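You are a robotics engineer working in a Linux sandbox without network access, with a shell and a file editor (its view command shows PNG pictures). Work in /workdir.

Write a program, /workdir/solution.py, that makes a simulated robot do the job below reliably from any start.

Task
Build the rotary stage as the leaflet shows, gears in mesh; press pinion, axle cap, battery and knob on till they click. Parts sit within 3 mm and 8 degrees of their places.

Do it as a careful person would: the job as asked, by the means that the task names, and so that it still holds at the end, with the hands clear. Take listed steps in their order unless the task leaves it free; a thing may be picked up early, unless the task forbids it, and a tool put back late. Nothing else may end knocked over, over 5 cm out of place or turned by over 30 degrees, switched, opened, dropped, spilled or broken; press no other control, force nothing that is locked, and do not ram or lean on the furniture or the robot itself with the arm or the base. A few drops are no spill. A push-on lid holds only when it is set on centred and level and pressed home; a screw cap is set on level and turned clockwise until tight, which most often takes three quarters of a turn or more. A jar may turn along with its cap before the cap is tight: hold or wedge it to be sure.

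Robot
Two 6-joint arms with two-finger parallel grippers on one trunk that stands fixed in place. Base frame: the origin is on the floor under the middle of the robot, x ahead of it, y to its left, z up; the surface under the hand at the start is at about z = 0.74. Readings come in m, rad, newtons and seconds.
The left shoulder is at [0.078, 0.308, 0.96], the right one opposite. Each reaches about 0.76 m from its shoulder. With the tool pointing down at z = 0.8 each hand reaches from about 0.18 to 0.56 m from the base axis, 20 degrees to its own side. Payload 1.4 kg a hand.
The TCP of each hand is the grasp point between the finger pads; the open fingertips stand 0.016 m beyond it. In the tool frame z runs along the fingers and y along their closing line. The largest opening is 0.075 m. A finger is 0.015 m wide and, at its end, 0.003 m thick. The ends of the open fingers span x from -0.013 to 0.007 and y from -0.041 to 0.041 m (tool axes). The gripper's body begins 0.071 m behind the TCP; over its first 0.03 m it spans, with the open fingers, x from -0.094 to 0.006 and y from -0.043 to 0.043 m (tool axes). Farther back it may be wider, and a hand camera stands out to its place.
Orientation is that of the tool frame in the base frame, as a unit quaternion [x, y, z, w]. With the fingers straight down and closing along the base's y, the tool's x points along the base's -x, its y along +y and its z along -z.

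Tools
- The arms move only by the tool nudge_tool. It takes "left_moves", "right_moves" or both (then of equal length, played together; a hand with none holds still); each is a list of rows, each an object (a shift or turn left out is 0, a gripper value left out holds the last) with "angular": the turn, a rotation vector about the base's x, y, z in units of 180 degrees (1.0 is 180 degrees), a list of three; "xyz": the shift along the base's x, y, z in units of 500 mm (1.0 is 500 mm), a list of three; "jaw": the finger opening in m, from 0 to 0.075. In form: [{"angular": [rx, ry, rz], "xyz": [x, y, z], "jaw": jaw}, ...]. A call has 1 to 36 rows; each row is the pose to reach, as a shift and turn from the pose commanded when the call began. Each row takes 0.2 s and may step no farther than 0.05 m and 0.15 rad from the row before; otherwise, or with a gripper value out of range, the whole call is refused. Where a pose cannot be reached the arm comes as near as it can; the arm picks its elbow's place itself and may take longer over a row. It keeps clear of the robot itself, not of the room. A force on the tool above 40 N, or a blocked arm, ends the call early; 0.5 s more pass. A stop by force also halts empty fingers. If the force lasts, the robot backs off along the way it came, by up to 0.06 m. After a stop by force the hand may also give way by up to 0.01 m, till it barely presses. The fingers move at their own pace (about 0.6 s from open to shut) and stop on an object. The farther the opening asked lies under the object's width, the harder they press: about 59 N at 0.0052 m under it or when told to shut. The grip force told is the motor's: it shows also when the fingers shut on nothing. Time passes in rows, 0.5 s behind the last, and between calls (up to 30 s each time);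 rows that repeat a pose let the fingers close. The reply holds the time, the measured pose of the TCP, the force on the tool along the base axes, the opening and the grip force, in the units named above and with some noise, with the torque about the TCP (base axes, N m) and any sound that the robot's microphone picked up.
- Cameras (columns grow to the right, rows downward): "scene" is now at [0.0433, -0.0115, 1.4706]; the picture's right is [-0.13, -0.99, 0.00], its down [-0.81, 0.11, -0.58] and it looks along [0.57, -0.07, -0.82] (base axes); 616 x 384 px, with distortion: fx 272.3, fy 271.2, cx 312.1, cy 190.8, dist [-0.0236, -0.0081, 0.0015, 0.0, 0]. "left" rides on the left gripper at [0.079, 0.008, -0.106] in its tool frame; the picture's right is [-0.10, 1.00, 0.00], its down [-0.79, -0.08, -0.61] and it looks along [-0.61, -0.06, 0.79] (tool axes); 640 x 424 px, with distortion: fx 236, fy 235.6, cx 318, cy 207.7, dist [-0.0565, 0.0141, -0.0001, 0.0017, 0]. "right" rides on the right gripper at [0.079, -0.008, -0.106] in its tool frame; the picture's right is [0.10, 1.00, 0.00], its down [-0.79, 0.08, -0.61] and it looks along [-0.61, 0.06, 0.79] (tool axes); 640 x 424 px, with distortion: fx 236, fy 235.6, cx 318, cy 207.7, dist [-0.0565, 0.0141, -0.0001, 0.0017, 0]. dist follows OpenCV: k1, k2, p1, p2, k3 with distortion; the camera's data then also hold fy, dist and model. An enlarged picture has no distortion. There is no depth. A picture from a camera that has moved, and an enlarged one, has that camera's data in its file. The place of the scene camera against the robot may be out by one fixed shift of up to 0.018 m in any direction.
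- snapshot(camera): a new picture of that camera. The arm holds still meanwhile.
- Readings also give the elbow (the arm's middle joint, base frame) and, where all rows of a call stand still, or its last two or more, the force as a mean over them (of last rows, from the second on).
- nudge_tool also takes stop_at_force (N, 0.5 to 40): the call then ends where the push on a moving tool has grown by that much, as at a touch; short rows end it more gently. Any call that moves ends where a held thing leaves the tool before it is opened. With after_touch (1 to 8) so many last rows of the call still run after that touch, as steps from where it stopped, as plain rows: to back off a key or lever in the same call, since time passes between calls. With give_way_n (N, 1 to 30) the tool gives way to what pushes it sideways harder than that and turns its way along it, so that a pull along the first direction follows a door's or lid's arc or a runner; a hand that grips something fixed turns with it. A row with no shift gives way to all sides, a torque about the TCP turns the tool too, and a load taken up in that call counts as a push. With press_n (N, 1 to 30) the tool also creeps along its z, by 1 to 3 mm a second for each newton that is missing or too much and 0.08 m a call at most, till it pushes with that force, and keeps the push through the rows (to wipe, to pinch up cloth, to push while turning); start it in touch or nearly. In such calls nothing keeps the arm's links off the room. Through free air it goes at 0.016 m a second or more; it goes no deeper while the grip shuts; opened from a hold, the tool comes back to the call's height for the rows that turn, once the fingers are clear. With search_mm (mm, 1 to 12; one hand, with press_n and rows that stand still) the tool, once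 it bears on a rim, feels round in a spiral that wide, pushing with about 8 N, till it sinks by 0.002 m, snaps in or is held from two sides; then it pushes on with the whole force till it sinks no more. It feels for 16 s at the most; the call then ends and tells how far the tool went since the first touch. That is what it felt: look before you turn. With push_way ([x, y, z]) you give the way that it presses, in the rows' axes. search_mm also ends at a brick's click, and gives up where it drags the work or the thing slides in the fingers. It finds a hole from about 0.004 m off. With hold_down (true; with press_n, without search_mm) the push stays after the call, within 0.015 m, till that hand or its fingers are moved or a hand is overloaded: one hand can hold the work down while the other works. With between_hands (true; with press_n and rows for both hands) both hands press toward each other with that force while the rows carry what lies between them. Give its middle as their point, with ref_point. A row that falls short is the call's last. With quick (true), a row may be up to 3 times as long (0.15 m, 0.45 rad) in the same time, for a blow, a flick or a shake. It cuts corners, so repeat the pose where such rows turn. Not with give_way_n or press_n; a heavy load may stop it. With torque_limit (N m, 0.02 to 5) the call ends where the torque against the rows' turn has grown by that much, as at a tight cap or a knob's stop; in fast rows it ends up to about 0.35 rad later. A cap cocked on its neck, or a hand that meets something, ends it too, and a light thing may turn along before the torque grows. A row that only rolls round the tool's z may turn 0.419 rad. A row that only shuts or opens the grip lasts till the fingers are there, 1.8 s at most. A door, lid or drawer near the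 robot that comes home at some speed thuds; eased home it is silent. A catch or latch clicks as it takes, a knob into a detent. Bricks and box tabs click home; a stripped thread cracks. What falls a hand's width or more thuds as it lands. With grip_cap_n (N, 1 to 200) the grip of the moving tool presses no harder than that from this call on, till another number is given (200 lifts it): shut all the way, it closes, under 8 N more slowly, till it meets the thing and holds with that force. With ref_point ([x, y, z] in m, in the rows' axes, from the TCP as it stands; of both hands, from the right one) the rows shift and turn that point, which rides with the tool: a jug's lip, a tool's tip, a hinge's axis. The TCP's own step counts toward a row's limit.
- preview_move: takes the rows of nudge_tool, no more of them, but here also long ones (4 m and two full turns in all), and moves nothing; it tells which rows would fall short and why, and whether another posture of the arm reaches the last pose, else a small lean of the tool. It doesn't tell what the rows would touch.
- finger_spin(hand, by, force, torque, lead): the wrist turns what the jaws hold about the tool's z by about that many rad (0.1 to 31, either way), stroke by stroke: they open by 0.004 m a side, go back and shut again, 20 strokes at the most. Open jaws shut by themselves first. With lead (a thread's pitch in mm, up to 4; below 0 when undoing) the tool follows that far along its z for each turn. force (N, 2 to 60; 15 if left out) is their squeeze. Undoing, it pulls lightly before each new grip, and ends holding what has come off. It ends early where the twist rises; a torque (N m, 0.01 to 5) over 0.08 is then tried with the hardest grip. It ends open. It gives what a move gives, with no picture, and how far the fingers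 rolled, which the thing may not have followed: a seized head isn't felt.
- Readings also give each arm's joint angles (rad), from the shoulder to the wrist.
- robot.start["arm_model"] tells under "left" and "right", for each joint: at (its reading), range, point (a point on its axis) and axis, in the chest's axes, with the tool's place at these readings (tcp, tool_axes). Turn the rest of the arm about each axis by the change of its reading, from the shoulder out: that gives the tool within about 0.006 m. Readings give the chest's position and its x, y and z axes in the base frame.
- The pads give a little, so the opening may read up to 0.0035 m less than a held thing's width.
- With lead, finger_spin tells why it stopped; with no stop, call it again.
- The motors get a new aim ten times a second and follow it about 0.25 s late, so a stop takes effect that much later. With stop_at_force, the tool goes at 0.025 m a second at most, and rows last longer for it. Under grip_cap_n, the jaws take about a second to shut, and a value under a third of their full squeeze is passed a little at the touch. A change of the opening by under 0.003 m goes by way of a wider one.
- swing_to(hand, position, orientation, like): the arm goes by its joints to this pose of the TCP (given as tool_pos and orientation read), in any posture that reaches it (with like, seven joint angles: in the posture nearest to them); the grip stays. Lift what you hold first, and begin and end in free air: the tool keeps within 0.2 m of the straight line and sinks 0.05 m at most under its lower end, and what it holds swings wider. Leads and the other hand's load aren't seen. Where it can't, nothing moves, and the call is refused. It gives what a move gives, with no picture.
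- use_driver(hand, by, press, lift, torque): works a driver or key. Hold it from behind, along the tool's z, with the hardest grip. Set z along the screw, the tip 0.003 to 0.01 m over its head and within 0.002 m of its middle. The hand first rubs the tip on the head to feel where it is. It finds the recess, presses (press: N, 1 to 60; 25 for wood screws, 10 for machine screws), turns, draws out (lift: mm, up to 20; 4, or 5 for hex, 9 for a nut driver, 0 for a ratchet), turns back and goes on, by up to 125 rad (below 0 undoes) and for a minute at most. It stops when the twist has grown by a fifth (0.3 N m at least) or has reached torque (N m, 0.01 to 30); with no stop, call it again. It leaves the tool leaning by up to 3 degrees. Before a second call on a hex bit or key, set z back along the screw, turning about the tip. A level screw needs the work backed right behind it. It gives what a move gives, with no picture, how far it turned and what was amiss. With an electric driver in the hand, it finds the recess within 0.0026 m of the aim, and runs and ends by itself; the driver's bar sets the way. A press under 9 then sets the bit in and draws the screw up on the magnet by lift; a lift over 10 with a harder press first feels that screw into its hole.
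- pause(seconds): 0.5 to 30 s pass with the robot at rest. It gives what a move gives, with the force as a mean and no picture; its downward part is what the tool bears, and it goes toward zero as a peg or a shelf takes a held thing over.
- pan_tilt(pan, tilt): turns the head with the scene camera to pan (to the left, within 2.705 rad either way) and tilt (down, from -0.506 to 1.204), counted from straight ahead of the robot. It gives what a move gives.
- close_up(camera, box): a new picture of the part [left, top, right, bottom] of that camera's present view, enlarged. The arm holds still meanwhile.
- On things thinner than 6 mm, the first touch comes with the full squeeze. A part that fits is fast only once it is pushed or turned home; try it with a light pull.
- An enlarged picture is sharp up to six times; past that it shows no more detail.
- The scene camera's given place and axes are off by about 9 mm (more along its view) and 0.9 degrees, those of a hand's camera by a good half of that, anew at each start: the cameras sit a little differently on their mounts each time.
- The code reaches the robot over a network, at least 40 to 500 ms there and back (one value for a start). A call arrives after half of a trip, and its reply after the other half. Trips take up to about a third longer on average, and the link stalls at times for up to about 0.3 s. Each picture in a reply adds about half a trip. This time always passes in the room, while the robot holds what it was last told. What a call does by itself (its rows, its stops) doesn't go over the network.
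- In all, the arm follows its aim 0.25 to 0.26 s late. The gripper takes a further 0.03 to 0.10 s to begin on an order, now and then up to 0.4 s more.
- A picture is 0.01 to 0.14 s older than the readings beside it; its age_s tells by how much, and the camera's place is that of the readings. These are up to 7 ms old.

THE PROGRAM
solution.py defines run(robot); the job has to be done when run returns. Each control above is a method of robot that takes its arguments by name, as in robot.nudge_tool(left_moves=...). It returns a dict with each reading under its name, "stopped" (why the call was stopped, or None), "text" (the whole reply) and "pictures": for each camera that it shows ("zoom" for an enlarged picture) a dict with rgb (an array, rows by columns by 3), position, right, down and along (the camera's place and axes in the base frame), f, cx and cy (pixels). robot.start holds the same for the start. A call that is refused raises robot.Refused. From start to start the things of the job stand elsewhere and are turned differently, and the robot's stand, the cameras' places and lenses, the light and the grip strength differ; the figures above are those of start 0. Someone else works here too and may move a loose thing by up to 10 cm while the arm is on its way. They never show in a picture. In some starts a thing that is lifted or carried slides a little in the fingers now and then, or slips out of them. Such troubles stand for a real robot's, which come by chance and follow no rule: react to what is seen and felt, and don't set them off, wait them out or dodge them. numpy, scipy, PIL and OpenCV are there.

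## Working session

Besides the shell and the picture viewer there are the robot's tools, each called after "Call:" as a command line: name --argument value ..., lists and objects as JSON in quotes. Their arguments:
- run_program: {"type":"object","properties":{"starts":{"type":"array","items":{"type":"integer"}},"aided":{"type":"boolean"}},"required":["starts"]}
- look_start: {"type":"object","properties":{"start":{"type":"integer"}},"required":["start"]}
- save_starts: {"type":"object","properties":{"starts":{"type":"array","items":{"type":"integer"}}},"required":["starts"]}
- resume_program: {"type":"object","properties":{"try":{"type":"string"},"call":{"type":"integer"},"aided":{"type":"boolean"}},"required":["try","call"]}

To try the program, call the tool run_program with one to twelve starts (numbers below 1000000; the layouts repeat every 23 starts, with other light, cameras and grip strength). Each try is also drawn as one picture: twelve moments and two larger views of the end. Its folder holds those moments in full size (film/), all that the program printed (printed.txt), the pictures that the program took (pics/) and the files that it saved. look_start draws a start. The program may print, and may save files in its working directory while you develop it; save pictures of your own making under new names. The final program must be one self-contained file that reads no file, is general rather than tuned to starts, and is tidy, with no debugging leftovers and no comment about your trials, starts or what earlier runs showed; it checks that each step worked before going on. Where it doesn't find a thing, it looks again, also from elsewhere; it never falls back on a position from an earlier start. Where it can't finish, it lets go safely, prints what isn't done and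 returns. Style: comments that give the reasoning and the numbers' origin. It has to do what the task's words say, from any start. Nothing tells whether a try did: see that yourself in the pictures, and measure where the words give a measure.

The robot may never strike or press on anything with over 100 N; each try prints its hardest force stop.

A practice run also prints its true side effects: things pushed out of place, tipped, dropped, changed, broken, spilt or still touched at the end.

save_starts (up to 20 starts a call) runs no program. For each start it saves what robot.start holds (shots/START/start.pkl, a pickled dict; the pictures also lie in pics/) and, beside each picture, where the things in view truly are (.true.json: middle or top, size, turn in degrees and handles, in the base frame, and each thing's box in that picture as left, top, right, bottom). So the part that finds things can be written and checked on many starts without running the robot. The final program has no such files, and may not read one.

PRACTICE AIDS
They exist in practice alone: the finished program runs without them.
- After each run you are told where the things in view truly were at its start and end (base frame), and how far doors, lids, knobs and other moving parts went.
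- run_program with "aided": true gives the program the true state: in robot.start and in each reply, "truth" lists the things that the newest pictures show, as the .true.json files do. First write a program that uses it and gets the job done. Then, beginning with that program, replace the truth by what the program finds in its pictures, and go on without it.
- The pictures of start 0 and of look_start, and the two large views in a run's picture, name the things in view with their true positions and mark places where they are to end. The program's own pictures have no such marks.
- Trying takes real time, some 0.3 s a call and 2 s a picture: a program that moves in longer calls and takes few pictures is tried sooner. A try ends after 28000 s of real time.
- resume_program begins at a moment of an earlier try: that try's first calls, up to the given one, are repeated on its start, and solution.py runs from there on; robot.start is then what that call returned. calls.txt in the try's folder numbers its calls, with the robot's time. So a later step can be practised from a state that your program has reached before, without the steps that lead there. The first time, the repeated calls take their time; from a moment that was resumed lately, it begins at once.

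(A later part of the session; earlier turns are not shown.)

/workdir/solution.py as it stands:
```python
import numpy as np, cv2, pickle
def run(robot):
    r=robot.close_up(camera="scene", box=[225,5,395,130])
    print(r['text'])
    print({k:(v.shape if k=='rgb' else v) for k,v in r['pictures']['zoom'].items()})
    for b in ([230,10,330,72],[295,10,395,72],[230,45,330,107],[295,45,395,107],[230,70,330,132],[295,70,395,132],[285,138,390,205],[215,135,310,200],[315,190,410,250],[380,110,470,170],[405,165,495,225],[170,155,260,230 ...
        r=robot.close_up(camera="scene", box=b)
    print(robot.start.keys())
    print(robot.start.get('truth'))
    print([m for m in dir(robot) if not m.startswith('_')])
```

```bash
cd /workdir; cat > dev/kin.py <<'EOF'
import numpy as np
from scipy.spatial.transform import Rotation as Rot
def Rz(a): c,s=np.cos(a),np.sin(a); return np.array([[c,-s,0],[s,c,0],[0,0,1.]])
def Ry(a): c,s=np.cos(a),np.sin(a); return np.array([[c,0,s],[0,1,0],[-s,0,c]])
def Rx(a): c,s=np.cos(a),np.sin(a); return np.array([[1,0,0],[0,c,-s],[0,s,c]])
DOWN=np.diag([-1.,1,-1])
def tool_R(yaw,tilt): return Rz(yaw)@Ry(-tilt)@DOWN
L1=.264;L2=np.hypot(.245,.06);A2=np.arctan2(.06,.245)
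def ik(hand,p,R):
    """returns geometric joints (yaw,q2,q4,q5,wyaw,roll), stretch"""
    sy=.3 if hand=='left' else -.3
    W=p-R@np.array([.044,0,.1663])-np.array([.06,sy,.96])
    q1=np.arctan2(W[1],W[0]); r=np.hypot(W[0],W[1])-.02
    M=Rz(-q1)@R@DOWN   # = Ry(a) Rx(b) Rz(c)
    b=-np.arcsin(np.clip(M[1,2],-1,1)); a=np.arctan2(M[0,2],M[2,2]); c=np.arctan2(M[1,0],M[1,1])
    x=r+.074*np.sin(a); z=W[2]+.074*np.cos(a)
    d=np.hypot(x,z)
    if d>=L1+L2: return None,d
    e=np.arccos((d*d-L1*L1-L2*L2)/(2*L1*L2))
    q2=np.arctan2(x,z)-np.arctan2(L2*np.sin(e),L1+L2*np.cos(e))
    q4=e+A2
    q5=a+np.pi-q2-q4
    return np.array([q1,q2,q4,q5,b,c]),d
def ok(hand,p,R,dmax=.508):
    q,d=ik(hand,p,R)
    return q is not None and d<dmax and abs(q[3])<1.52 and abs(q[4])<1.4 and abs(q[5])<2.0 and q[2]<3.0 and -1.5<q[1]<2.0
if __name__=='__main__':
    np.set_printoptions(precision=3,suppress=True,linewidth=160)
    print(ik('right',np.array([0.3514,-0.1814,0.9579]),Rot.from_quat([-0.002,1.0,0.003,0.003]).as_matrix()))
    print(ik('left',np.array([0.2842,0.427,0.9796]),Rot.from_quat([-0.005,1.0,0.005,0.0]).as_matrix()))
    for z in (.76,.80,.84):
      print('z',z)
      for yaw in (0,30,60,90,105,115,130,150,180):
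        row=[]
        for tilt in (-60,-45,-30,-15,0,10,20,30,40,50,60):
            rs=[r for r in np.arange(.1,.8,.005) if ok('right',np.array([.06+r,-.3,z]),tool_R(np.radians(yaw),np.radians(tilt)))]
            row.append(f'{rs[0]:.2f}-{rs[-1]:.3f}' if rs else '    --    ')
        print(f'{yaw:4d}',' '.join(row))
EOF
python3 dev/kin.py
python3 - <<'EOF'
import json,numpy as np
for i in range(23):
    d={}
    for c in ['scene','left','right']:
        for t in json.load(open(f'/workdir/shots/{i}/pics/000_{c}.true.json'))['things']:
            d[(t['name'],tuple(t['centre']))]=t
    o=[]
    for (n,c),t in d.items():
        if n.split()[-1] in ('rest','block','box','leaflet'): continue
        l=np.hypot(c[0]-.06,c[1]-.3);r=np.hypot(c[0]-.06,c[1]+.3)
        n=n.split()[0] if 'gear' in n.split()[-1] else n.split()[-1]
        if n=='base' or min(l,r)>.56 or n=='platter': o.append(f'{n} L{l:.2f} R{r:.2f}')
    print(i,'; '.join(o))
EOF
```

```text
(array([ 0.339,  0.316,  1.544,  1.274,  0.004, -0.335]), np.float64(0.4103635411713648))
(array([ 0.439,  0.09 ,  1.733,  1.314,  0.009, -0.429]), np.float64(0.37904867895591227))
z 0.76
   0 0.10-0.205 0.10-0.275 0.10-0.350 0.10-0.420 0.10-0.480 0.11-0.520 0.16-0.565 0.20-0.605 0.24-0.645 0.28-0.680 0.32-0.710
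  30 0.10-0.225 0.10-0.300 0.10-0.370 0.10-0.430 0.10-0.485 0.11-0.520 0.15-0.560 0.19-0.595 0.22-0.630 0.25-0.660 0.27-0.685
  60 0.10-0.290 0.10-0.370 0.10-0.425 0.10-0.465 0.10-0.500 0.11-0.525 0.13-0.545 0.14-0.565 0.13-0.580 0.14-0.600 0.18-0.615
  90 0.10-0.450 0.10-0.480 0.10-0.500 0.10-0.515 0.11-0.520 0.11-0.525 0.11-0.520 0.12-0.520 0.21-0.510 0.34-0.500     --    
 105 0.10-0.530 0.10-0.540 0.10-0.545 0.10-0.545 0.12-0.535 0.11-0.525 0.10-0.510 0.37-0.495     --         --         --    
 115 0.10-0.585 0.10-0.585 0.10-0.575 0.12-0.560 0.13-0.540 0.11-0.525     --         --         --         --         --    
 130 0.10-0.355 0.10-0.375 0.10-0.355 0.16-0.280 0.14-0.150     --         --         --         --         --         --    
 150 0.10-0.220 0.10-0.125     --         --         --         --         --         --         --         --         --    
 180 0.10-0.165 0.10-0.100     --         --         --         --         --         --         --         --         --    
z 0.8
   0 0.10-0.190 0.10-0.260 0.10-0.340 0.10-0.415 0.10-0.475 0.10-0.515 0.12-0.560 0.18-0.605 0.23-0.645 0.28-0.680 0.31-0.710
  30 0.10-0.210 0.10-0.280 0.10-0.360 0.10-0.430 0.10-0.480 0.10-0.515 0.11-0.555 0.16-0.590 0.20-0.625 0.24-0.660 0.27-0.690
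  60 0.10-0.275 0.10-0.355 0.10-0.420 0.10-0.460 0.10-0.495 0.10-0.520 0.10-0.540 0.10-0.560 0.10-0.575 0.14-0.595 0.18-0.615
  90 0.10-0.450 0.10-0.480 0.10-0.500 0.10-0.510 0.10-0.515 0.10-0.520 0.10-0.515 0.12-0.515 0.21-0.505 0.34-0.495     --    
 105 0.10-0.535 0.10-0.545 0.10-0.545 0.10-0.540 0.10-0.530 0.10-0.520 0.10-0.505 0.37-0.490     --         --         --    
 115 0.10-0.590 0.10-0.585 0.10-0.575 0.10-0.560 0.10-0.535 0.10-0.520     --         --         --         --         --    
 130 0.10-0.355 0.10-0.375 0.10-0.355 0.13-0.280 0.10-0.150     --         --         --         --         --         --    
 150 0.10-0.175 0.10-0.110     --         --         --         --         --         --         --         --         --    
 180 0.10-0.145     --         --         --         --         --         --         --         --         --         --    
z 0.84
   0 0.10-0.170 0.10-0.235 0.10-0.315 0.10-0.400 0.10-0.465 0.10-0.510 0.10-0.550 0.10-0.595 0.18-0.640 0.25-0.675 0.30-0.710
  30 0.10-0.185 0.10-0.255 0.10-0.335 0.10-0.415 0.10-0.470 0.10-0.510 0.10-0.545 0.10-0.585 0.10-0.620 0.10-0.655 0.13-0.685
  60 0.10-0.250 0.10-0.335 0.10-0.405 0.10-0.455 0.10-0.490 0.10-0.510 0.10-0.530 0.10-0.550 0.10-0.570 0.14-0.590 0.18-0.610
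  90 0.10-0.435 0.10-0.480 0.10-0.495 0.10-0.505 0.10-0.510 0.10-0.510 0.10-0.510 0.12-0.505 0.21-0.500 0.34-0.485     --    
 105 0.10-0.535 0.10-0.540 0.10-0.540 0.10-0.530 0.10-0.520 0.10-0.510 0.10-0.500 0.37-0.475     --         --         --    
 115 0.10-0.595 0.10-0.585 0.10-0.570 0.10-0.550 0.10-0.530 0.10-0.510     --         --         --         --         --    
 130 0.10-0.355 0.10-0.375 0.10-0.355 0.10-0.280 0.10-0.150     --         --         --         --         --         --    
 150 0.10-0.160 0.10-0.115     --     0.10-0.130     --         --         --         --         --         --         --    
 180 0.10-0.115     --         --         --         --         --         --         --         --         --         --    
0 post L0.59 R0.72; post L0.57 R0.76; motor L0.78 R0.59; platter L0.72 R0.73; base L0.59 R0.45
1 post L0.60 R0.71; bush L0.59 R0.65; blue L0.68 R0.57; platter L0.43 R0.77; cap L0.66 R0.67; base L0.46 R0.57
2 yellow L0.90 R0.59; platter L0.47 R0.70; battery L0.86 R0.63; base L0.51 R0.50
3 post L0.60 R0.68; blue L0.83 R0.57; platter L0.50 R0.74; battery L0.66 R0.63; base L0.51 R0.50
4 yellow L0.83 R0.61; platter L0.42 R0.63; knob L0.72 R0.56; base L0.54 R0.48
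5 yellow L0.79 R0.62; platter L0.53 R0.78; cap L0.80 R0.58; battery L0.89 R0.69; base L0.52 R0.57
6 platter L0.43 R0.73; cap L0.64 R0.63; base L0.48 R0.53
7 post L0.64 R0.66; platter L0.50 R0.68; pinion L0.88 R0.60; base L0.54 R0.48
8 motor L0.59 R0.72; blue L0.75 R0.59; platter L0.50 R0.90; base L0.42 R0.64
9 blue L0.83 R0.58; platter L0.48 R0.70; base L0.54 R0.48
10 post L0.58 R0.65; post L0.64 R0.81; bush L0.59 R0.75; platter L0.74 R0.76; base L0.64 R0.51
11 blue L0.75 R0.62; platter L0.53 R0.78; battery L0.79 R0.58; base L0.52 R0.57
12 motor L0.67 R0.58; yellow L0.82 R0.66; blue L0.72 R0.72; platter L0.29 R0.63; base L0.49 R0.54
13 platter L0.23 R0.67; pinion L0.74 R0.68; battery L0.58 R0.60; base L0.39 R0.54
14 yellow L0.85 R0.65; platter L0.39 R0.76; base L0.46 R0.57
15 platter L0.49 R0.91; cap L0.65 R0.65; base L0.36 R0.65
16 yellow L0.64 R0.74; blue L0.66 R0.63; platter L0.55 R0.86; base L0.48 R0.64
17 post L0.60 R0.67; bush L0.56 R0.68; yellow L0.66 R0.63; platter L0.49 R0.74; base L0.51 R0.50
18 yellow L0.94 R0.67; blue L0.84 R0.67; platter L0.63 R0.77; pinion L0.92 R0.60; base L0.66 R0.61
19 post L0.63 R0.66; platter L0.47 R0.65; knob L0.73 R0.62; base L0.54 R0.48
20 bush L0.60 R0.77; blue L0.68 R0.57; platter L0.47 R0.79; base L0.46 R0.57
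21 blue L0.84 R0.70; platter L0.57 R0.78; pinion L0.73 R0.72; base L0.59 R0.59
22 motor L0.62 R0.63; blue L0.84 R0.65; platter L0.46 R0.74; pinion L0.79 R0.57; base L0.48 R0.53/workdir/dev/kin.py:19: RuntimeWarning: invalid value encountered in arccos
  e=np.arccos((d*d-L1*L1-L2*L2)/(2*L1*L2))
```

```bash
cd /workdir; cat > dev/lib0.py <<'EOF'
import numpy as np, cv2, pickle, time
from scipy.spatial.transform import Rotation as Rot
np.set_printoptions(precision=4,suppress=True,linewidth=170)
def Rz(a): c,s=np.cos(a),np.sin(a); return np.array([[c,-s,0],[s,c,0],[0,0,1.]])
def Ry(a): c,s=np.cos(a),np.sin(a); return np.array([[c,0,s],[0,1,0],[-s,0,c]])
DOWN=np.diag([-1.,1,-1])
def tool_R(yaw,tilt): return Rz(np.radians(yaw))@Ry(-np.radians(tilt))@DOWN
class B:
    def __init__(s,robot): s.r=robot; s.last=robot.start; s.log=[]
    def pose(s,h): return np.array(s.last[h+'_tool_pos']),Rot.from_quat(s.last[h+'_orientation']).as_matrix()
    def call(s,name,tag='',**k):
        r=getattr(s.r,name)(**k)
        s.log.append((name,tag,k,r))
        if 'right_tool_pos' in r: s.last=r
        return r
    def rel(s,h,d=(0,0,0),w=(0,0,0),jaw=None,step=.03,hold=1,**k):
        d=np.array(d,float);w=np.array(w,float)
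        n=int(max(1,np.ceil(np.linalg.norm(d)/step),np.ceil(np.linalg.norm(w)/.12)))
        rows=[{'xyz':list(d*i/n/.5),'angular':list(w*i/n/np.pi)} for i in list(range(1,n+1))+[n]*hold]
        if jaw is not None:
            for r in rows: r['jaw']=jaw
        return s.call('nudge_tool',**{h+'_moves':rows},**k)
    def go(s,h,p,R,jaw=None,n=1,**k):
        for i in range(n):
            p0,R0=s.pose(h)
            r=s.rel(h,np.array(p)-p0,Rot.from_matrix(R@R0.T).as_rotvec(),jaw,**k)
            p0,R0=s.pose(h)
            print(h,'go err mm',(p0-p)*1e3,'deg',np.degrees(Rot.from_matrix(R0@R.T).as_rotvec()),'F',r[h+'_ft_force'],r['stopped'])
        return r
    def save(s,n='log.pkl'): pickle.dump(s.log,open(n,'wb'))
EOF
cat dev/lib0.py - > solution.py <<'EOF'
def run(robot):
    b=B(robot)
    r=b.go('right',[.35,-.2,.95],tool_R(20,10)); print(r['text'], list(r['pictures']) if 'pictures' in r else None)
    for p,yaw,tilt in (([.50,-.04,.90],30,15),([.46,-.06,.84],0,20),([.46,-.06,.84],60,10),([.46,-.06,.84],100,0),([.50,-.06,.86],-20,35),([.46,-.06,.82],30,30),([.44,-.07,.88],30,0)):
        b.go('right',p,tool_R(yaw,tilt),n=3)
        r=b.call('snapshot',camera='right')
        r=b.call('close_up',camera='right',box=[160,60,480,272])
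        r=b.call('close_up',camera='scene',box=[250,60,450,210])
    print(r['text'])
    for ax in range(3):
        for d in (1,1,1,1,1,1,-1,-1,-1,-1,-1,-1,-1,-1,.5,.5,.5,.5):
            p0,R0=b.pose('right')
            v=np.zeros(3);v[ax]=d*1e-3
            r=b.rel('right',v)
            p1,R1=b.pose('right')
            print(ax,d,(p1-p0)*1e3,np.degrees(Rot.from_matrix(R1@R0.T).as_rotvec()),r['right_ft_force'],r['t'])
    b.save()
EOF
```

```text
(no output)
```

Call:
run_program --starts '[4]' --aided true

```text
start 4: the program ran to its end; ended at 106 s after 97 calls; force stops 0; side effects: none; picture: runs/004_start4/film.png
truly, at the start (base frame, m): roller post middle [0.471, 0.331, 0.764], turned -149.0 degrees; roller post middle [0.303, 0.234, 0.764], turned 120.0 degrees; roller post middle [0.358, 0.324, 0.764], turned -82.0 degrees; brass bush middle [0.429, 0.39, 0.752], turned 118.0 degrees; gear motor middle [0.309, -0.149, 0.756], turned 125.0 degrees; yellow idler gear middle [0.664, -0.264, 0.745], turned 156.0 degrees; blue drive gear middle [0.533, -0.286, 0.752], turned 112.0 degrees; stage platter middle [0.465, 0.177, 0.759], turned -77.0 degrees; red pinion middle [0.361, -0.316, 0.749], turned 176.0 degrees; axle cap middle [0.316, -0.033, 0.746], turned -15.0 degrees; stage battery middle [0.38, -0.373, 0.752], turned -163.0 degrees; speed knob middle [0.608, -0.164, 0.748], turned 45.0 degrees; platter rest middle [0.465, 0.177, 0.75], turned -87.0 degrees; stage base middle [0.468, -0.055, 0.767], turned -90.0 degrees; beech test block middle [0.363, -0.795, 0.757], turned -85.0 degrees
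truly, at the end (base frame, m): roller post middle [0.471, 0.331, 0.764], turned -149.0 degrees; roller post middle [0.303, 0.234, 0.764], turned 120.0 degrees; roller post middle [0.358, 0.324, 0.764], turned -82.0 degrees; brass bush middle [0.429, 0.39, 0.752], turned 118.0 degrees; gear motor middle [0.309, -0.149, 0.756], turned 125.0 degrees; yellow idler gear middle [0.664, -0.264, 0.745], turned 156.0 degrees; blue drive gear middle [0.533, -0.286, 0.752], turned 112.0 degrees; stage platter middle [0.465, 0.177, 0.759], turned -77.0 degrees; red pinion middle [0.361, -0.316, 0.749], turned 176.0 degrees; axle cap middle [0.316, -0.033, 0.746], turned -15.0 degrees; speed knob middle [0.608, -0.164, 0.748], turned 45.0 degrees; stage base middle [0.468, -0.055, 0.767], turned -90.0 degrees; platter rest middle [0.465, 0.177, 0.75], turned -87.0 degrees; rotary stage leaflet middle [0.767, 0.026, 0.873], turned -84.0 degrees
 0.0] 61.7
0 0.5 [ 0.2 -0.2  0. ] [0. 0. 0.] [2.4, -0.2, -1.0] 62.8
0 0.5 [0. 0. 0.] [0. 0. 0.] [2.0, 0.2, -0.9] 64.0
0 0.5 [2.2 0.8 1.6] [ 0.2598 -0.5237 -0.1101] [-3.6, -2.8, -0.9] 65.1
1 1 [-0.3  1.2  0.6] [0.     0.0001 0.1107] [-3.7, -2.8, -0.4] 66.2
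1 1 [1.2 1.  0.2] [ 0.0299 -0.1107  0.0001] [-5.4, -2.5, -0.5] 67.4
1 1 [-0.6  1.   0. ] [ 0.1406 -0.0807  0.0002] [-0.9, -1.3, -0.2] 68.5
1 1 [-0.1  1.7 -0.7] [-0.1406  0.0807 -0.0002] [-4.5, -4.1, -0.9] 69.7
1 1 [0.  0.9 0.5] [0. 0. 0.] [-5.0, -3.0, -0.5] 70.8
1 1 [0.  0.8 0.1] [0. 0. 0.] [-5.9, -2.7, 0.3] 72.0
1 -1 [ 0.4 -0.7 -0.2] [-0.0299  0.1107 -0.0001] [-3.1, -2.2, -0.5] 73.1
1 -1 [-0.9 -1.3 -1.2] [-0.1705  0.1914 -0.0002] [2.8, 1.1, 0.5] 74.2
1 -1 [-0.5 -1.3 -0.7] [-0.0598  0.2207 -0.1409] [4.5, 3.0, 0.0] 75.4
1 -1 [-0.9 -0.6 -0.3] [-0.0298  0.1106 -0.0002] [5.2, 3.3, 0.8] 76.5
1 -1 [-0.1 -1.7  0.7] [-0.0006 -0.0002 -0.1106] [4.9, 3.8, 0.1] 77.7
1 -1 [-0.1 -0.3 -0.3] [-0.0006 -0.0002 -0.1107] [5.5, 3.4, 0.3] 78.8
1 -1 [ 0.3 -1.1 -0.2] [-0.0006 -0.0002 -0.1108] [5.2, 3.1, 0.2] 80.0
1 -1 [-0.3 -1.1  0.7] [0. 0. 0.] [2.4, 0.9, -0.5] 81.1
1 0.5 [0.  0.  0.1] [0. 0. 0.] [0.6, 0.4, -0.5] 82.2
1 0.5 [1.9 0.9 1.7] [ 0.2287 -0.4137  0.0003] [-4.3, -1.8, -0.9] 83.4
1 0.5 [ 0.2  1.3 -0.2] [ 0.0296 -0.1106  0.1109] [-4.6, -2.4, -1.1] 84.5
1 0.5 [0. 0. 0.] [0. 0. 0.] [-5.6, -2.3, -0.2] 85.7
2 1 [-0.1  0.2  0.2] [0. 0. 0.] [-0.4, 0.2, -0.6] 86.8
2 1 [0.8 0.3 1.9] [ 0.0296 -0.1107  0.0001] [-4.7, -3.3, -0.1] 87.9
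2 1 [-0.2  0.3  1. ] [-0.0001  0.0001  0.1107] [-5.3, -2.3, -0.3] 89.1
2 1 [0. 0. 1.] [0. 0. 0.] [-4.9, -3.4, -0.9] 90.2
2 1 [-0.2  0.1  0.5] [0. 0. 0.] [-4.4, -2.4, -0.4] 91.4
2 1 [-0.5  0.2  1.2] [-0.0297  0.1107 -0.0001] [-4.5, -3.2, -1.2] 92.5
2 -1 [-0.1  0.  -0.3] [0. 0. 0.] [0.9, 0.5, 0.6] 93.7
2 -1 [-1.  -0.9 -2. ] [-0.0593  0.2213 -0.0002] [2.2, 1.4, 0.5] 94.8
2 -1 [-0.2 -0.3 -1.2] [-0.1403  0.081   0.0001] [-2.6, -2.2, -1.4] 95.9
2 -1 [ 0.6 -0.3 -0.5] [ 0.14   -0.0812 -0.1108] [1.9, 1.4, 0.4] 97.1
2 -1 [-0.4 -0.2 -1.9] [-0.1403  0.0812  0.0001] [-0.2, -0.3, -0.3] 98.2
2 -1 [ 0.1  0.3 -0.2] [0.0003 0.0002 0.1107] [-2.8, -0.8, -1.0] 99.4
2 -1 [-0.6  0.2 -2.3] [-0.0297  0.1107 -0.0002] [2.5, 1.9, 0.7] 100.5
2 -1 [0. 0. 0.] [0. 0. 0.] [2.6, 1.8, 1.3] 101.6
2 0.5 [0. 0. 0.] [0. 0. 0.] [2.6, 1.7, 0.2] 102.8
2 0.5 [0. 0. 0.] [0. 0. 0.] [2.1, 0.8, 0.4] 103.9
2 0.5 [1.  0.4 0.9] [ 0.0297 -0.1107  0.0002] [-2.1, -3.2, -1.4] 105.1
2 0.5 [ 0.1 -0.2  0.3] [ 0.1403 -0.081  -0.0001] [-1.1, -0.5, -1.3] 106.2
```

```bash
cd /workdir; d=$(ls -d runs/* | tail -1); ls $d $d/pics | head -70 | tr '\n' ' '; cut -c1-200 $d/printed.txt
```

```text
runs/004_start4: calls.txt film film.png log.pkl pics printed.txt solution.py  runs/004_start4/pics: 000_left.json 000_left.png 000_right.json 000_right.png 000_scene.json 000_scene.png 006_right.json 006_right.png 007_zoom.json 007_zoom.png 008_zoom.json 008_zoom.png 013_right.json 013_right.png 014_zoom.json 014_zoom.png 015_zoom.json 015_zoom.png 020_right.json 020_right.png 021_zoom.json 021_zoom.png 022_zoom.json 022_zoom.png 027_right.json 027_right.png 028_zoom.json 028_zoom.png 029_zoom.json 029_zoom.png 034_right.json 034_right.png 035_zoom.json 035_zoom.png 036_zoom.json 036_zoom.png 041_right.json 041_right.png 042_zoom.json 042_zoom.png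 043_zoom.json 043_zoom.png 048_right.json 048_right.png 049_zoom.json 049_zoom.png 050_zoom.json 050_zoom.png right go err mm [-0.6 -0.9 -1.8] deg [-0.0082  0.442   0.355 ] F [-0.5, 0.0, 2.0] None
t: 2.5
left_tool_pos: [0.3581, 0.2602, 0.9584]
left_orientation: [0.002, 1.0, 0.003, 0.0]
left_ft_force: [-0.4, 0.2, -0.5]
left_wrist_torque: [0.02, 0.01, -0.02]
left_grip_width: 0.075
left_finger_force: 0.0
left_joint angles: [0.119, 0.279, 0.0, 1.592, 1.271, 1.576, 0.115]
left_elbow: [0.1521, 0.2889, 1.2142]
right_tool_pos: [0.3494, -0.2009, 0.9482]
right_orientation: [-0.176, 0.981, 0.016, 0.082]
right_ft_force: [-0.5, 0.0, 2.0]
right_wrist_torque: [-0.01, 0.07, 0.03]
right_grip_width: 0.075
right_finger_force: 0.2
right_joint angles: [0.33, 0.147, 0.0, 1.777, 1.049, 1.564, -0.024]
right_elbow: [0.115, -0.281, 1.221]
right joints allow a turn about the tool's z of: [2.094, -2.094]
chest position: [0.0, 0.0001, 0.9601]
chest axes: [[1.0, 0.0, 0.0], [0.0, 1.0, 0.0], [0.0, 0.0, 1.0]]
head pan, tilt: [0.028, 1.066] []
right go err mm [0.7 2.  3.1] deg [ 0.3584 -0.5951 -0.4108] F [-6.2, -3.4, -1.7] None
right go err mm [-0.6 -1.4 -1.1] deg [-0.1102  0.1026 -0.0834] F [2.5, 0.8, 0.4] None
right go err mm [1.  1.  0.8] deg [ 0.1211 -0.3216 -0.0551] F [-5.6, -3.1, -1.8] None
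right go err mm [-1.2 -1.8 -2.1] deg [-0.2323  0.8869  0.6573] F [4.7, 2.6, 0.5] None
right go err mm [0.  0.5 0.2] deg [ 0.1725 -0.0359 -0.3186] F [5.2, 3.1, -0.4] None
right go err mm [-0.2  0.5 -0.2] deg [ 0.1725 -0.0359 -0.3186] F [3.5, 2.0, 0.7] None
right go err mm [ 1.9 -1.   1.9] deg [ 0.0684 -0.6851 -0.1738] F [-4.4, -3.0, -1.0] None
right go err mm [0.3 0.4 0.1] deg [-0.0279 -0.0816 -0.0326] F [-4.0, -2.6, 0.3] None
right go err mm [-0.6 -0.3 -1. ] deg [-0.0432  0.1731 -0.014 ] F [1.6, 0.4, -0.2] None
right go err mm [-1.5  1.  -1.1] deg [0.1049 0.6597 0.1395] F [3.9, 2.9, 0.3] None
right go err mm [ 0.3 -0.6  0.1] deg [-0.1614 -0.0141 -0.0219] F [6.0, 3.8, -0.2] None
right go err mm [-0.3 -0.4 -0.3] deg [-0.2492  0.0595  0.1395] F [3.1, 1.3, -0.9] None
right go err mm [2.  2.7 2.4] deg [-0.1567 -0.0761  0.1477] F [-3.6, -2.9, 0.3] None
right go err mm [-2.  -1.  -3.7] deg [-0.5242  0.3566  0.013 ] F [3.1, 2.0, -0.3] None
right go err mm [-0.1 -0.9  1.1] deg [ 0.0278 -0.2547 -0.1543] F [4.4, 3.8, -0.3] None
right go err mm [ 0.8 -0.3  0.2] deg [ 0.1999  0.573  -0.3962] F [1.5, 1.4, -0.6] None
right go err mm [-1.2 -0.4 -1.1] deg [ 0.137   0.0363 -0.0776] F [2.6, 1.6, -0.7] None
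right go err mm [0.5 1.1 0.6] deg [ 0.1943 -0.1775 -0.0929] F [-0.4, -1.1, -0.4] None
right go err mm [ 2.  -1.6  2.5] deg [ 0.0376 -0.5831  0.3796] F [-5.0, -2.3, -1.1] None
right go err mm [0.3 0.1 0.9] deg [-0.0593  0.2214  0.2689] F [-4.7, -2.8, -1.5] None
right go err mm [-1.5 -0.4 -1. ] deg [-0.3402  0.3837  0.1583] F [2.2, 0.9, 1.2] None
2.52 times; it has an f, cx and cy of its own
0 1 [2.3 0.7 0.5] [ 0.141  -0.0806  0.1105] [-4.9, -2.9, -1.1] 45.7
0 1 [0.1 0.1 0. ] [ 0.1406 -0.0807 -0.0002] [-5.5, -3.0, -0.1] 46.8
0 1 [ 1.5  0.5 -0.4] [-0.0002 -0.0002 -0.1405] [-4.3, -3.2, -1.0] 48.0
0 1 [ 0.  -0.1 -0.3] [-0.2212 -0.0595  0.0005] [4.6, 3.8, 0.4] 49.1
0 1 [0.7 0.1 0.2] [ 0.1106  0.0298 -0.0002] [-4.2, -3.1, 0.0] 50.3
0 1 [ 1.1 -0.3 -0.2] [ 0.0295 -0.1108 -0.1105] [-4.8, -2.8, -0.4] 51.4
0 -1 [0.2 1.  0.2] [ 0.0298 -0.1105  0.1108] [-4.9, -3.5, -1.2] 52.5
0 -1 [-2.2 -0.2 -1.7] [-0.23    0.4131  0.14  ] [5.1, 2.6, -0.2] 53.7
0 -1 [-0.5  0.  -0.2] [0. 0. 0.] [5.4, 3.3, -0.2] 54.8
0 -1 [-2.  -1.2 -0.6] [-0.0603  0.2211 -0.1111] [5.9, 2.9, 0.8] 56.0
0 -1 [-0.6 -0.2  0.4] [0.0007 0.0002 0.1107] [5.5, 3.2, 0.0] 57.1
0 -1 [-0.9  0.4  0. ] [ 0.0299 -0.1106  0.0002] [5.3, 3.3, 1.1] 58.3
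0 -1 [-0.9 -0.4 -0.2] [0. 0. 0.] [5.3, 3.4, 1.1] 59.4
0 -1 [-0.6 -0.4  0.1] [0. 0. 0.] [4.5, 2.5, 0.3] 60.5
0 0.5 [-0.1  0.   0. ] [0. 0. 0.] [5.4, 2.0, 0.0] 61.7
0 0.5 [ 0.2 -0.2  0. ] [0. 0. 0.] [2.4, -0.2, -1.0] 62.8
0 0.5 [0. 0. 0.] [0. 0. 0.] [2.0, 0.2, -0.9] 64.0
0 0.5 [2.2 0.8 1.6] [ 0.2598 -0.5237 -0.1101] [-3.6, -2.8, -0.9] 65.1
1 1 [-0.3  1.2  0.6] [0.     0.0001 0.1107] [-3.7, -2.8, -0.4] 66.2
1 1 [1.2 1.  0.2] [ 0.0299 -0.1107  0.0001] [-5.4, -2.5, -0.5] 67.4
1 1 [-0.6  1.   0. ] [ 0.1406 -0.0807  0.0002] [-0.9, -1.3, -0.2] 68.5
1 1 [-0.1  1.7 -0.7] [-0.1406  0.0807 -0.0002] [-4.5, -4.1, -0.9] 69.7
1 1 [0.  0.9 0.5] [0. 0. 0.] [-5.0, -3.0, -0.5] 70.8
1 1 [0.  0.8 0.1] [0. 0. 0.] [-5.9, -2.7, 0.3] 72.0
1 -1 [ 0.4 -0.7 -0.2] [-0.0299  0.1107 -0.0001] [-3.1, -2.2, -0.5] 73.1
1 -1 [-0.9 -1.3 -1.2] [-0.1705  0.1914 -0.0002] [2.8, 1.1, 0.5] 74.2
1 -1 [-0.5 -1.3 -0.7] [-0.0598  0.2207 -0.1409] [4.5, 3.0, 0.0] 75.4
1 -1 [-0.9 -0.6 -0.3] [-0.0298  0.1106 -0.0002] [5.2, 3.3, 0.8] 76.5
1 -1 [-0.1 -1.7  0.7] [-0.0006 -0.0002 -0.1106] [4.9, 3.8, 0.1] 77.7
1 -1 [-0.1 -0.3 -0.3] [-0.0006 -0.0002 -0.1107] [5.5, 3.4, 0.3] 78.8
1 -1 [ 0.3 -1.1 -0.2] [-0.0006 -0.0002 -0.1108] [5.2, 3.1, 0.2] 80.0
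1 -1 [-0.3 -1.1  0.7] [0. 0. 0.] [2.4, 0.9, -0.5] 81.1
1 0.5 [0.  0.  0.1] [0. 0. 0.] [0.6, 0.4, -0.5] 82.2
1 0.5 [1.9 0.9 1.7] [ 0.2287 -0.4137  0.0003] [-4.3, -1.8, -0.9] 83.4
1 0.5 [ 0.2  1.3 -0.2] [ 0.0296 -0.1106  0.1109] [-4.6, -2.4, -1.1] 84.5
1 0.5 [0. 0. 0.] [0. 0. 0.] [-5.6, -2.3, -0.2] 85.7
2 1 [-0.1  0.2  0.2] [0. 0. 0.] [-0.4, 0.2, -0.6] 86.8
2 1 [0.8 0.3 1.9] [ 0.0296 -0.1107  0.0001] [-4.7, -3.3, -0.1] 87.9
2 1 [-0.2  0.3  1. ] [-0.0001  0.0001  0.1107] [-5.3, -2.3, -0.3] 89.1
2 1 [0. 0. 1.] [0. 0. 0.] [-4.9, -3.4, -0.9] 90.2
2 1 [-0.2  0.1  0.5] [0. 0. 0.] [-4.4, -2.4, -0.4] 91.4
2 1 [-0.5  0.2  1.2] [-0.0297  0.1107 -0.0001] [-4.5, -3.2, -1.2] 92.5
2 -1 [-0.1  0.  -0.3] [0. 0. 0.] [0.9, 0.5, 0.6] 93.7
2 -1 [-1.  -0.9 -2. ] [-0.0593  0.2213 -0.0002] [2.2, 1.4, 0.5] 94.8
2 -1 [-0.2 -0.3 -1.2] [-0.1403  0.081   0.0001] [-2.6, -2.2, -1.4] 95.9
2 -1 [ 0.6 -0.3 -0.5] [ 0.14   -0.0812 -0.1108] [1.9, 1.4, 0.4] 97.1
2 -1 [-0.4 -0.2 -1.9] [-0.1403  0.0812  0.0001] [-0.2, -0.3, -0.3] 98.2
2 -1 [ 0.1  0.3 -0.2] [0.0003 0.0002 0.1107] [-2.8, -0.8, -1.0] 99.4
2 -1 [-0.6  0.2 -2.3] [-0.0297  0.1107 -0.0002] [2.5, 1.9, 0.7] 100.5
2 -1 [0. 0. 0.] [0. 0. 0.] [2.6, 1.8, 1.3] 101.6
2 0.5 [0. 0. 0.] [0. 0. 0.] [2.6, 1.7, 0.2] 102.8
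2 0.5 [0. 0. 0.] [0. 0. 0.] [2.1, 0.8, 0.4] 103.9
2 0.5 [1.  0.4 0.9] [ 0.0297 -0.1107  0.0002] [-2.1, -3.2, -1.4] 105.1
2 0.5 [ 0.1 -0.2  0.3] [ 0.1403 -0.081  -0.0001] [-1.1, -0.5, -1.3] 106.2
```

```bash
cd /workdir; cat > dev/mont.py <<'EOF'
import sys,cv2,numpy as np
def mont(ims,out,cols=3,w=640,labels=None):
    h=int(w*424/640);T=[]
    for i,im in enumerate(ims):
        if isinstance(im,str): im=cv2.imread(im)
        s=min(w/im.shape[1],h/im.shape[0])
        im=cv2.resize(im,None,fx=s,fy=s,interpolation=cv2.INTER_AREA if s<1 else cv2.INTER_CUBIC)
        t=np.zeros((h,w,3),np.uint8);t[:min(h,im.shape[0]),:min(w,im.shape[1])]=im[:h,:w]
        if labels: cv2.putText(t,str(labels[i]),(4,16),0,.55,(255,0,255),2)
        T.append(t)
    while len(T)%cols: T.append(np.zeros_like(T[0]))
    cv2.imwrite(out,np.vstack([np.hstack(T[r:r+cols]) for r in range(0,len(T),cols)]))
if __name__=='__main__':
    import glob,os
    d=sys.argv[1];fs=[glob.glob(f'{d}/pics/{int(n):03d}_*.png')[0] for n in sys.argv[4:]]
    mont(fs,'/workdir/pics/m.png',int(sys.argv[2]),int(sys.argv[3]),[os.path.basename(f)[:-4] for f in fs])
EOF
python3 dev/mont.py runs/004_start4 3 640 6 7 8 13 14 15 27 28 29 41 42 43
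```

```text
(no output)
```

View /workdir/pics/m.png

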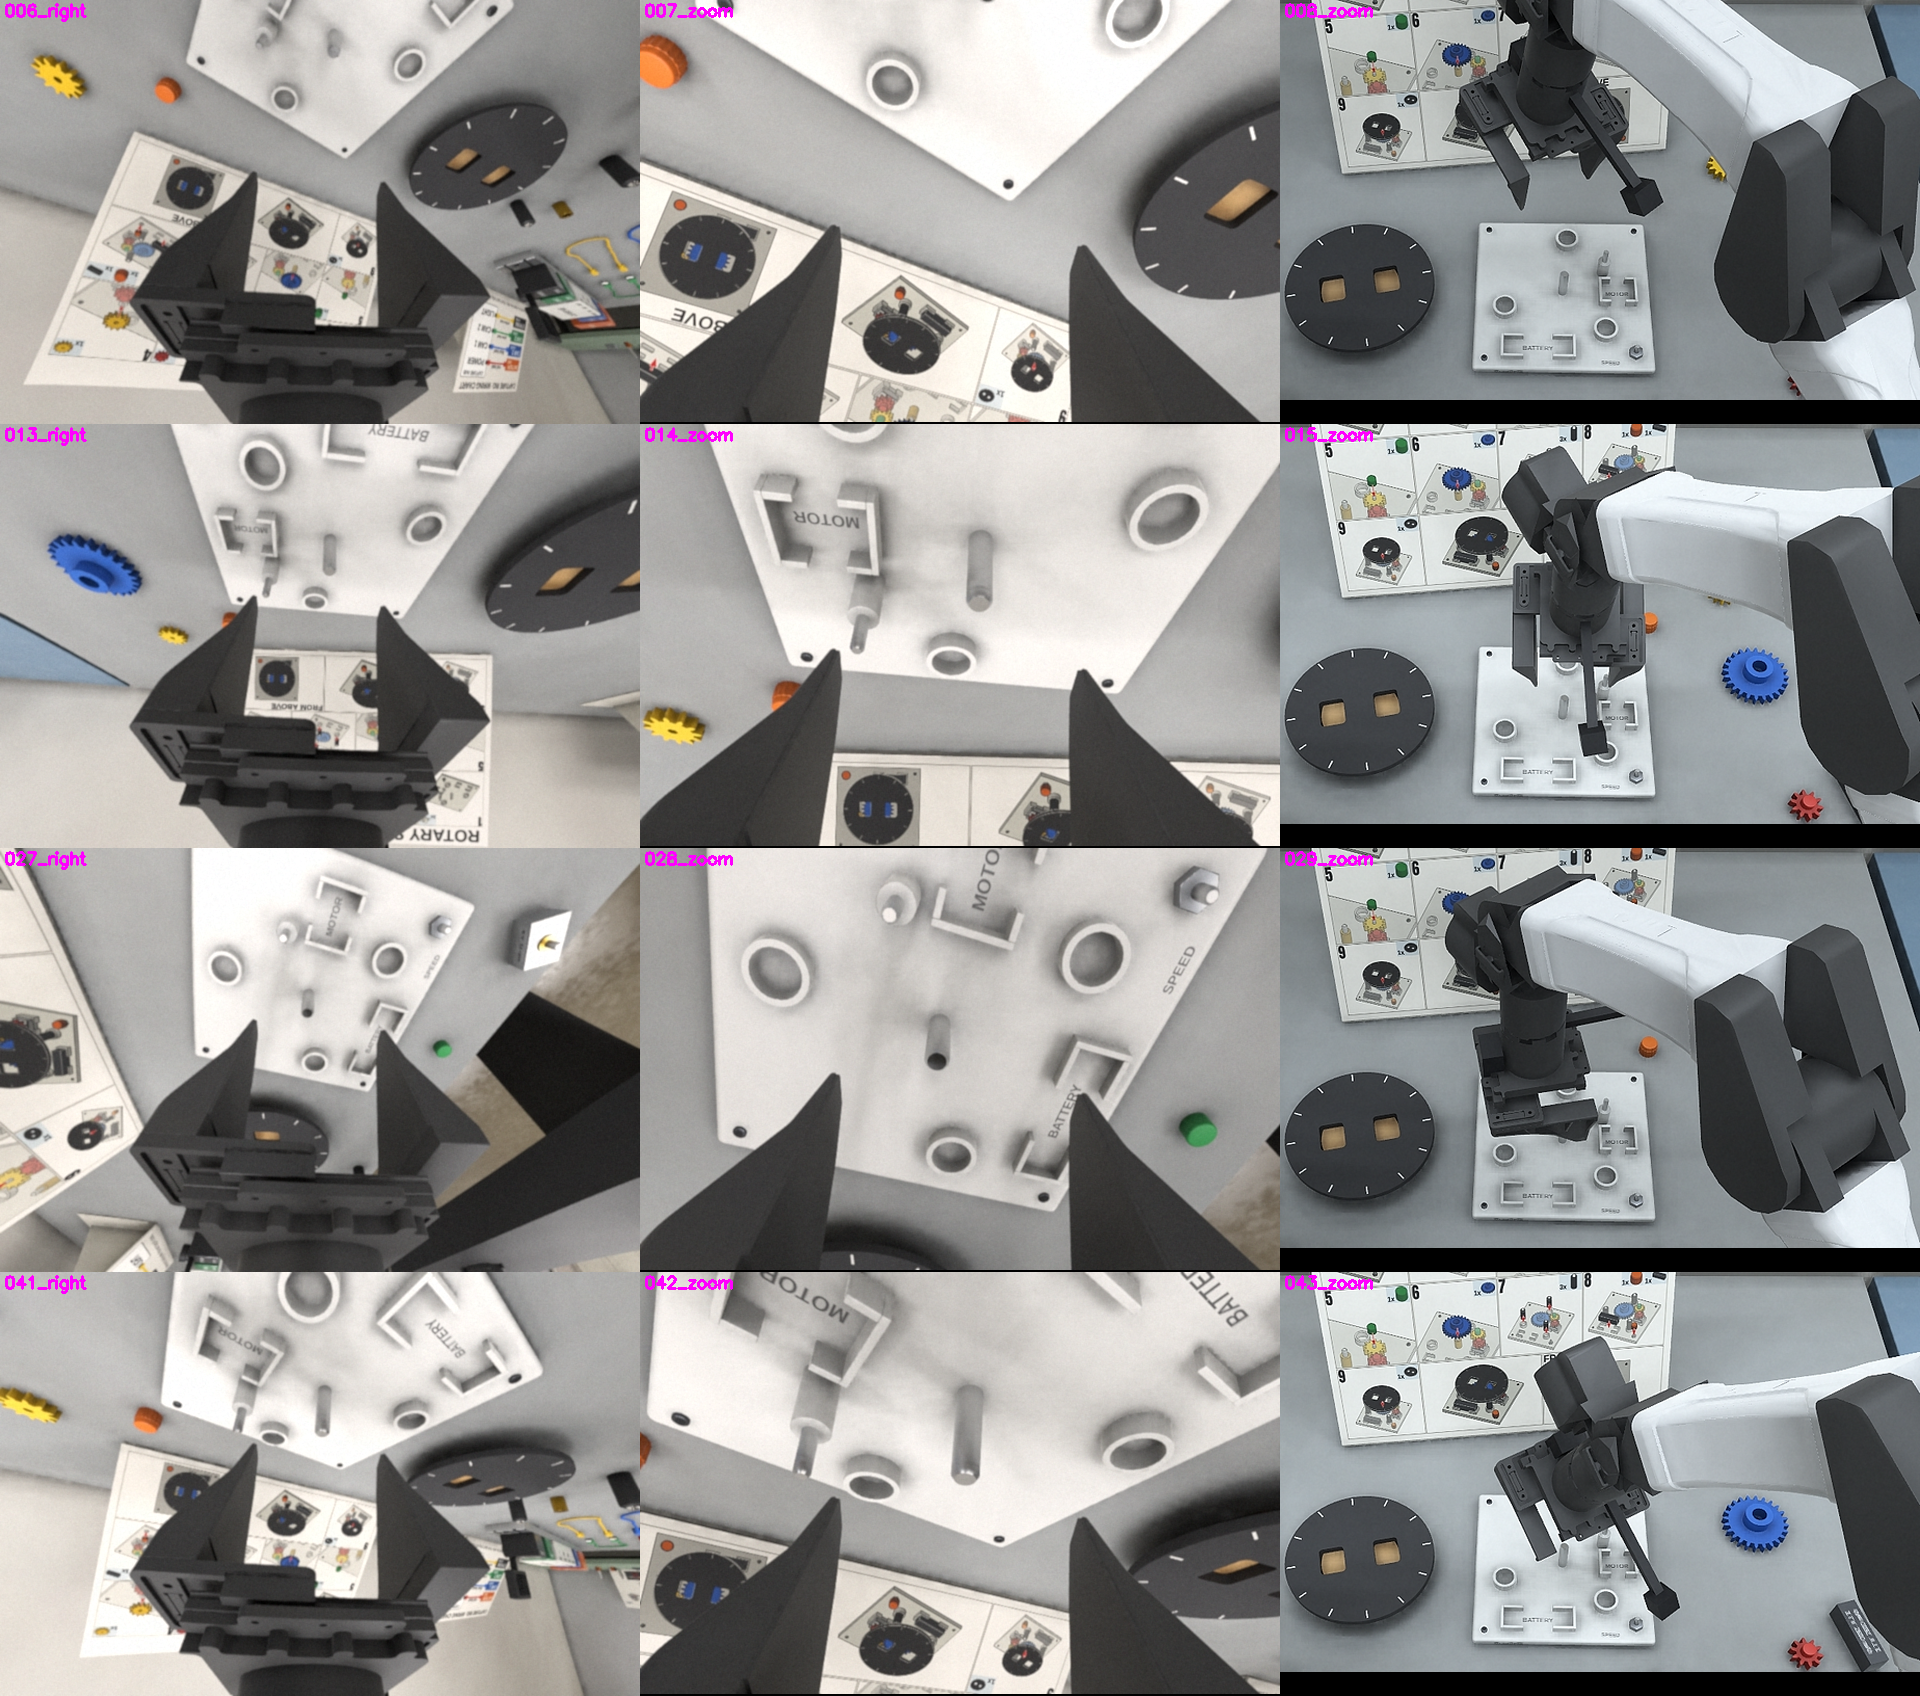

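```bash
cd /workdir
cat > dev/tri0.py <<'EOF'
import json,numpy as np,cv2
from scipy.optimize import least_squares
from scipy.spatial.transform import Rotation as Rot
np.set_printoptions(precision=2,suppress=True,linewidth=170)
def cam(f):
    j=json.load(open(f));R=np.array([j['right'],j['down'],j['along']]).T;u,_,v=np.linalg.svd(R);R=u@v
    RB=Rot.from_euler('z',-90,degrees=True).as_matrix();tB=np.array([.468,-.055,.74])
    return RB.T@R,RB.T@(np.array(j['position'])-tB)*1e3,j['f'],j['cx'],j['cy']
V={'a':('runs/003_start4/pics/008_zoom.json',{'s1':(212,63),'s2':(685,68),'s3':(196,481),'k1':(467,89),'k2':(263,307),'k3':(595,382),'sp':(458,207),'ax':(596,135),'sh':(591,166),'kn':(699,445),'hx':(695,461),'c1':(180,41),'c2':(718,46),'c3':(158,518),'c4':(756,527)},1/1.5,(0,0)),
'b':('runs/004_start4/pics/014_zoom.json',{'s1':(1107,683),'s2':(807,657),'k1':(951,661),'k2':(1169,515),'sp':(979,599),'ax':(857,648),'sh':(863,610),'c1':(1115,694),'c2':(791,668)},1,(640,424)),
'c':('runs/004_start4/pics/028_zoom.json',{'s1':(740,1131),'s3':(1043,1197),'k1':(776,972),'k2':(951,1156),'k3':(1096,955),'sp':(937,1060),'ax':(890,907),'sh':(896,901),'kn':(1210,892),'hx':(1199,889),'c1':(719,1141),'c3':(1055,1212)},1,(640,848)),
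'd':('runs/004_start4/pics/042_zoom.json',{'s1':(999,1539),'s2':(681,1419),'k1':(872,1484),'k2':(1140,1450),'sp':(966,1475),'ax':(802,1470),'sh':(812,1425),'c1':(1003,1546),'c2':(646,1414)},1,(640,1272))}
names=sorted({k for v in V.values() for k in v[1]})
fixed={'c1':(-100,100,10),'c2':(100,100,10),'c3':(-100,-100,10),'c4':(100,-100,10)}
free=[n for n in names if n not in fixed]
C={k:cam(v[0]) for k,v in V.items()}
def res(x):
    P=dict(fixed);P.update({n:x[24+3*i:27+3*i] for i,n in enumerate(free)});r=[]
    for i,(k,v) in enumerate(V.items()):
        R,t,f,cx,cy=C[k];R=Rot.from_rotvec(x[6*i:6*i+3]).as_matrix()@R;t=t+x[6*i+3:6*i+6]
        for n,uv in v[1].items():
            q=R.T@(np.array(P[n])-t);uv=(np.array(uv)-v[3])*v[2]
            r+=[f*q[0]/q[2]+cx-uv[0],f*q[1]/q[2]+cy-uv[1]]
        r+=list(x[6*i:6*i+3]/.05)+list(x[6*i+3:6*i+6]/10)
    return np.array(r)
x0=np.zeros(24+3*len(free));x0[26::3]=20
s=least_squares(res,x0);print(np.std(s.fun))
for i,n in enumerate(free): print(n,s.x[24+3*i:27+3*i])
for i,k in enumerate(V): print(k,np.degrees(s.x[6*i:6*i+3]),s.x[6*i+3:6*i+6])
R,t,f,cx,cy=C['a'];R=Rot.from_rotvec(s.x[:3]).as_matrix()@R;t=t+s.x[3:6]
def bp(u,v,z):
    d=R@np.array([(u/1.5-cx)/f,(v/1.5-cy)/f,1]);return t+d*(z-t[2])/d[2]
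for n,u,v,z in [('bat',251,402,22),('bat',324,403,22),('bat',420,405,22),('bat',495,406,22),('bat',249,475,22),('bat',324,476,22),('bat',497,478,22),('batfoot',251,488,10),('batin',259,411,22),('mot',572,218,22),('mot',608,218,22),('mot',656,219,22),('mot',696,220,22),('mot',575,299,22),('mot',701,300,22),('motfoot',574,312,10),('k2L',224,307,20),('k2Li',233,307,20),('k2R',302,307,20),('spL',444,207,46),('spR',472,207,46),('axL',587,135,54),('axR',604,135,54),('shL',572,166,34),('shR',609,166,34)]: print(n,bp(u,v,z))
EOF
python3 dev/tri0.py
```

```text
0.7337653568959976
ax [47.51 27.21 54.28]
hx [ 79.22 -80.06  18.86]
k1 [ 5.88 70.34 20.97]
k2 [-66.96 -24.16  21.85]
k3 [ 47.44 -52.26  22.17]
kn [ 79.27 -79.43  29.04]
s1 [-87.86  87.72  12.74]
s2 [86.78 86.01 14.3 ]
s3 [-87.81 -86.95  12.64]
sh [47.23 26.79 35.29]
sp [ 0.1  -0.29 50.22]
a [-1.21  1.14 -0.07] [  9.63 -13.79  -1.86]
b [-0.95 -0.11  0.66] [3.9  2.37 7.68]
c [ 0.39 -1.19  0.2 ] [-4.92 -1.25  5.29]
d [-0.22 -0.44  0.37] [2.06 0.78 5.64]
bat [-69.55 -61.51  22.  ]
bat [-44.82 -61.53  22.  ]
bat [-12.36 -61.81  22.  ]
bat [ 12.94 -61.81  22.  ]
bat [-69.53 -89.34  22.  ]
bat [-44.53 -89.32  22.  ]
bat [ 12.97 -89.15  22.  ]
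batfoot [-69.1  -88.11  10.  ]
batin [-66.76 -64.95  22.  ]
mot [41.77 14.31 22.  ]
mot [54.42 14.47 22.  ]
mot [71.24 14.27 22.  ]
mot [85.24 14.03 22.  ]
mot [ 41.53 -19.11  22.  ]
mot [ 84.9  -18.91  22.  ]
motfoot [ 42.51 -17.08  10.  ]
k2L [-79.94 -22.82  20.  ]
k2Li [-76.81 -22.78  20.  ]
k2R [-52.84 -22.45  20.  ]
spL [-4.74  2.34 46.  ]
spR [ 4.81  2.46 46.  ]
axL [44.1  27.15 54.  ]
axR [49.91 27.22 54.  ]
shL [41.07 28.12 34.  ]
shR [54.   28.28 34.  ]
```

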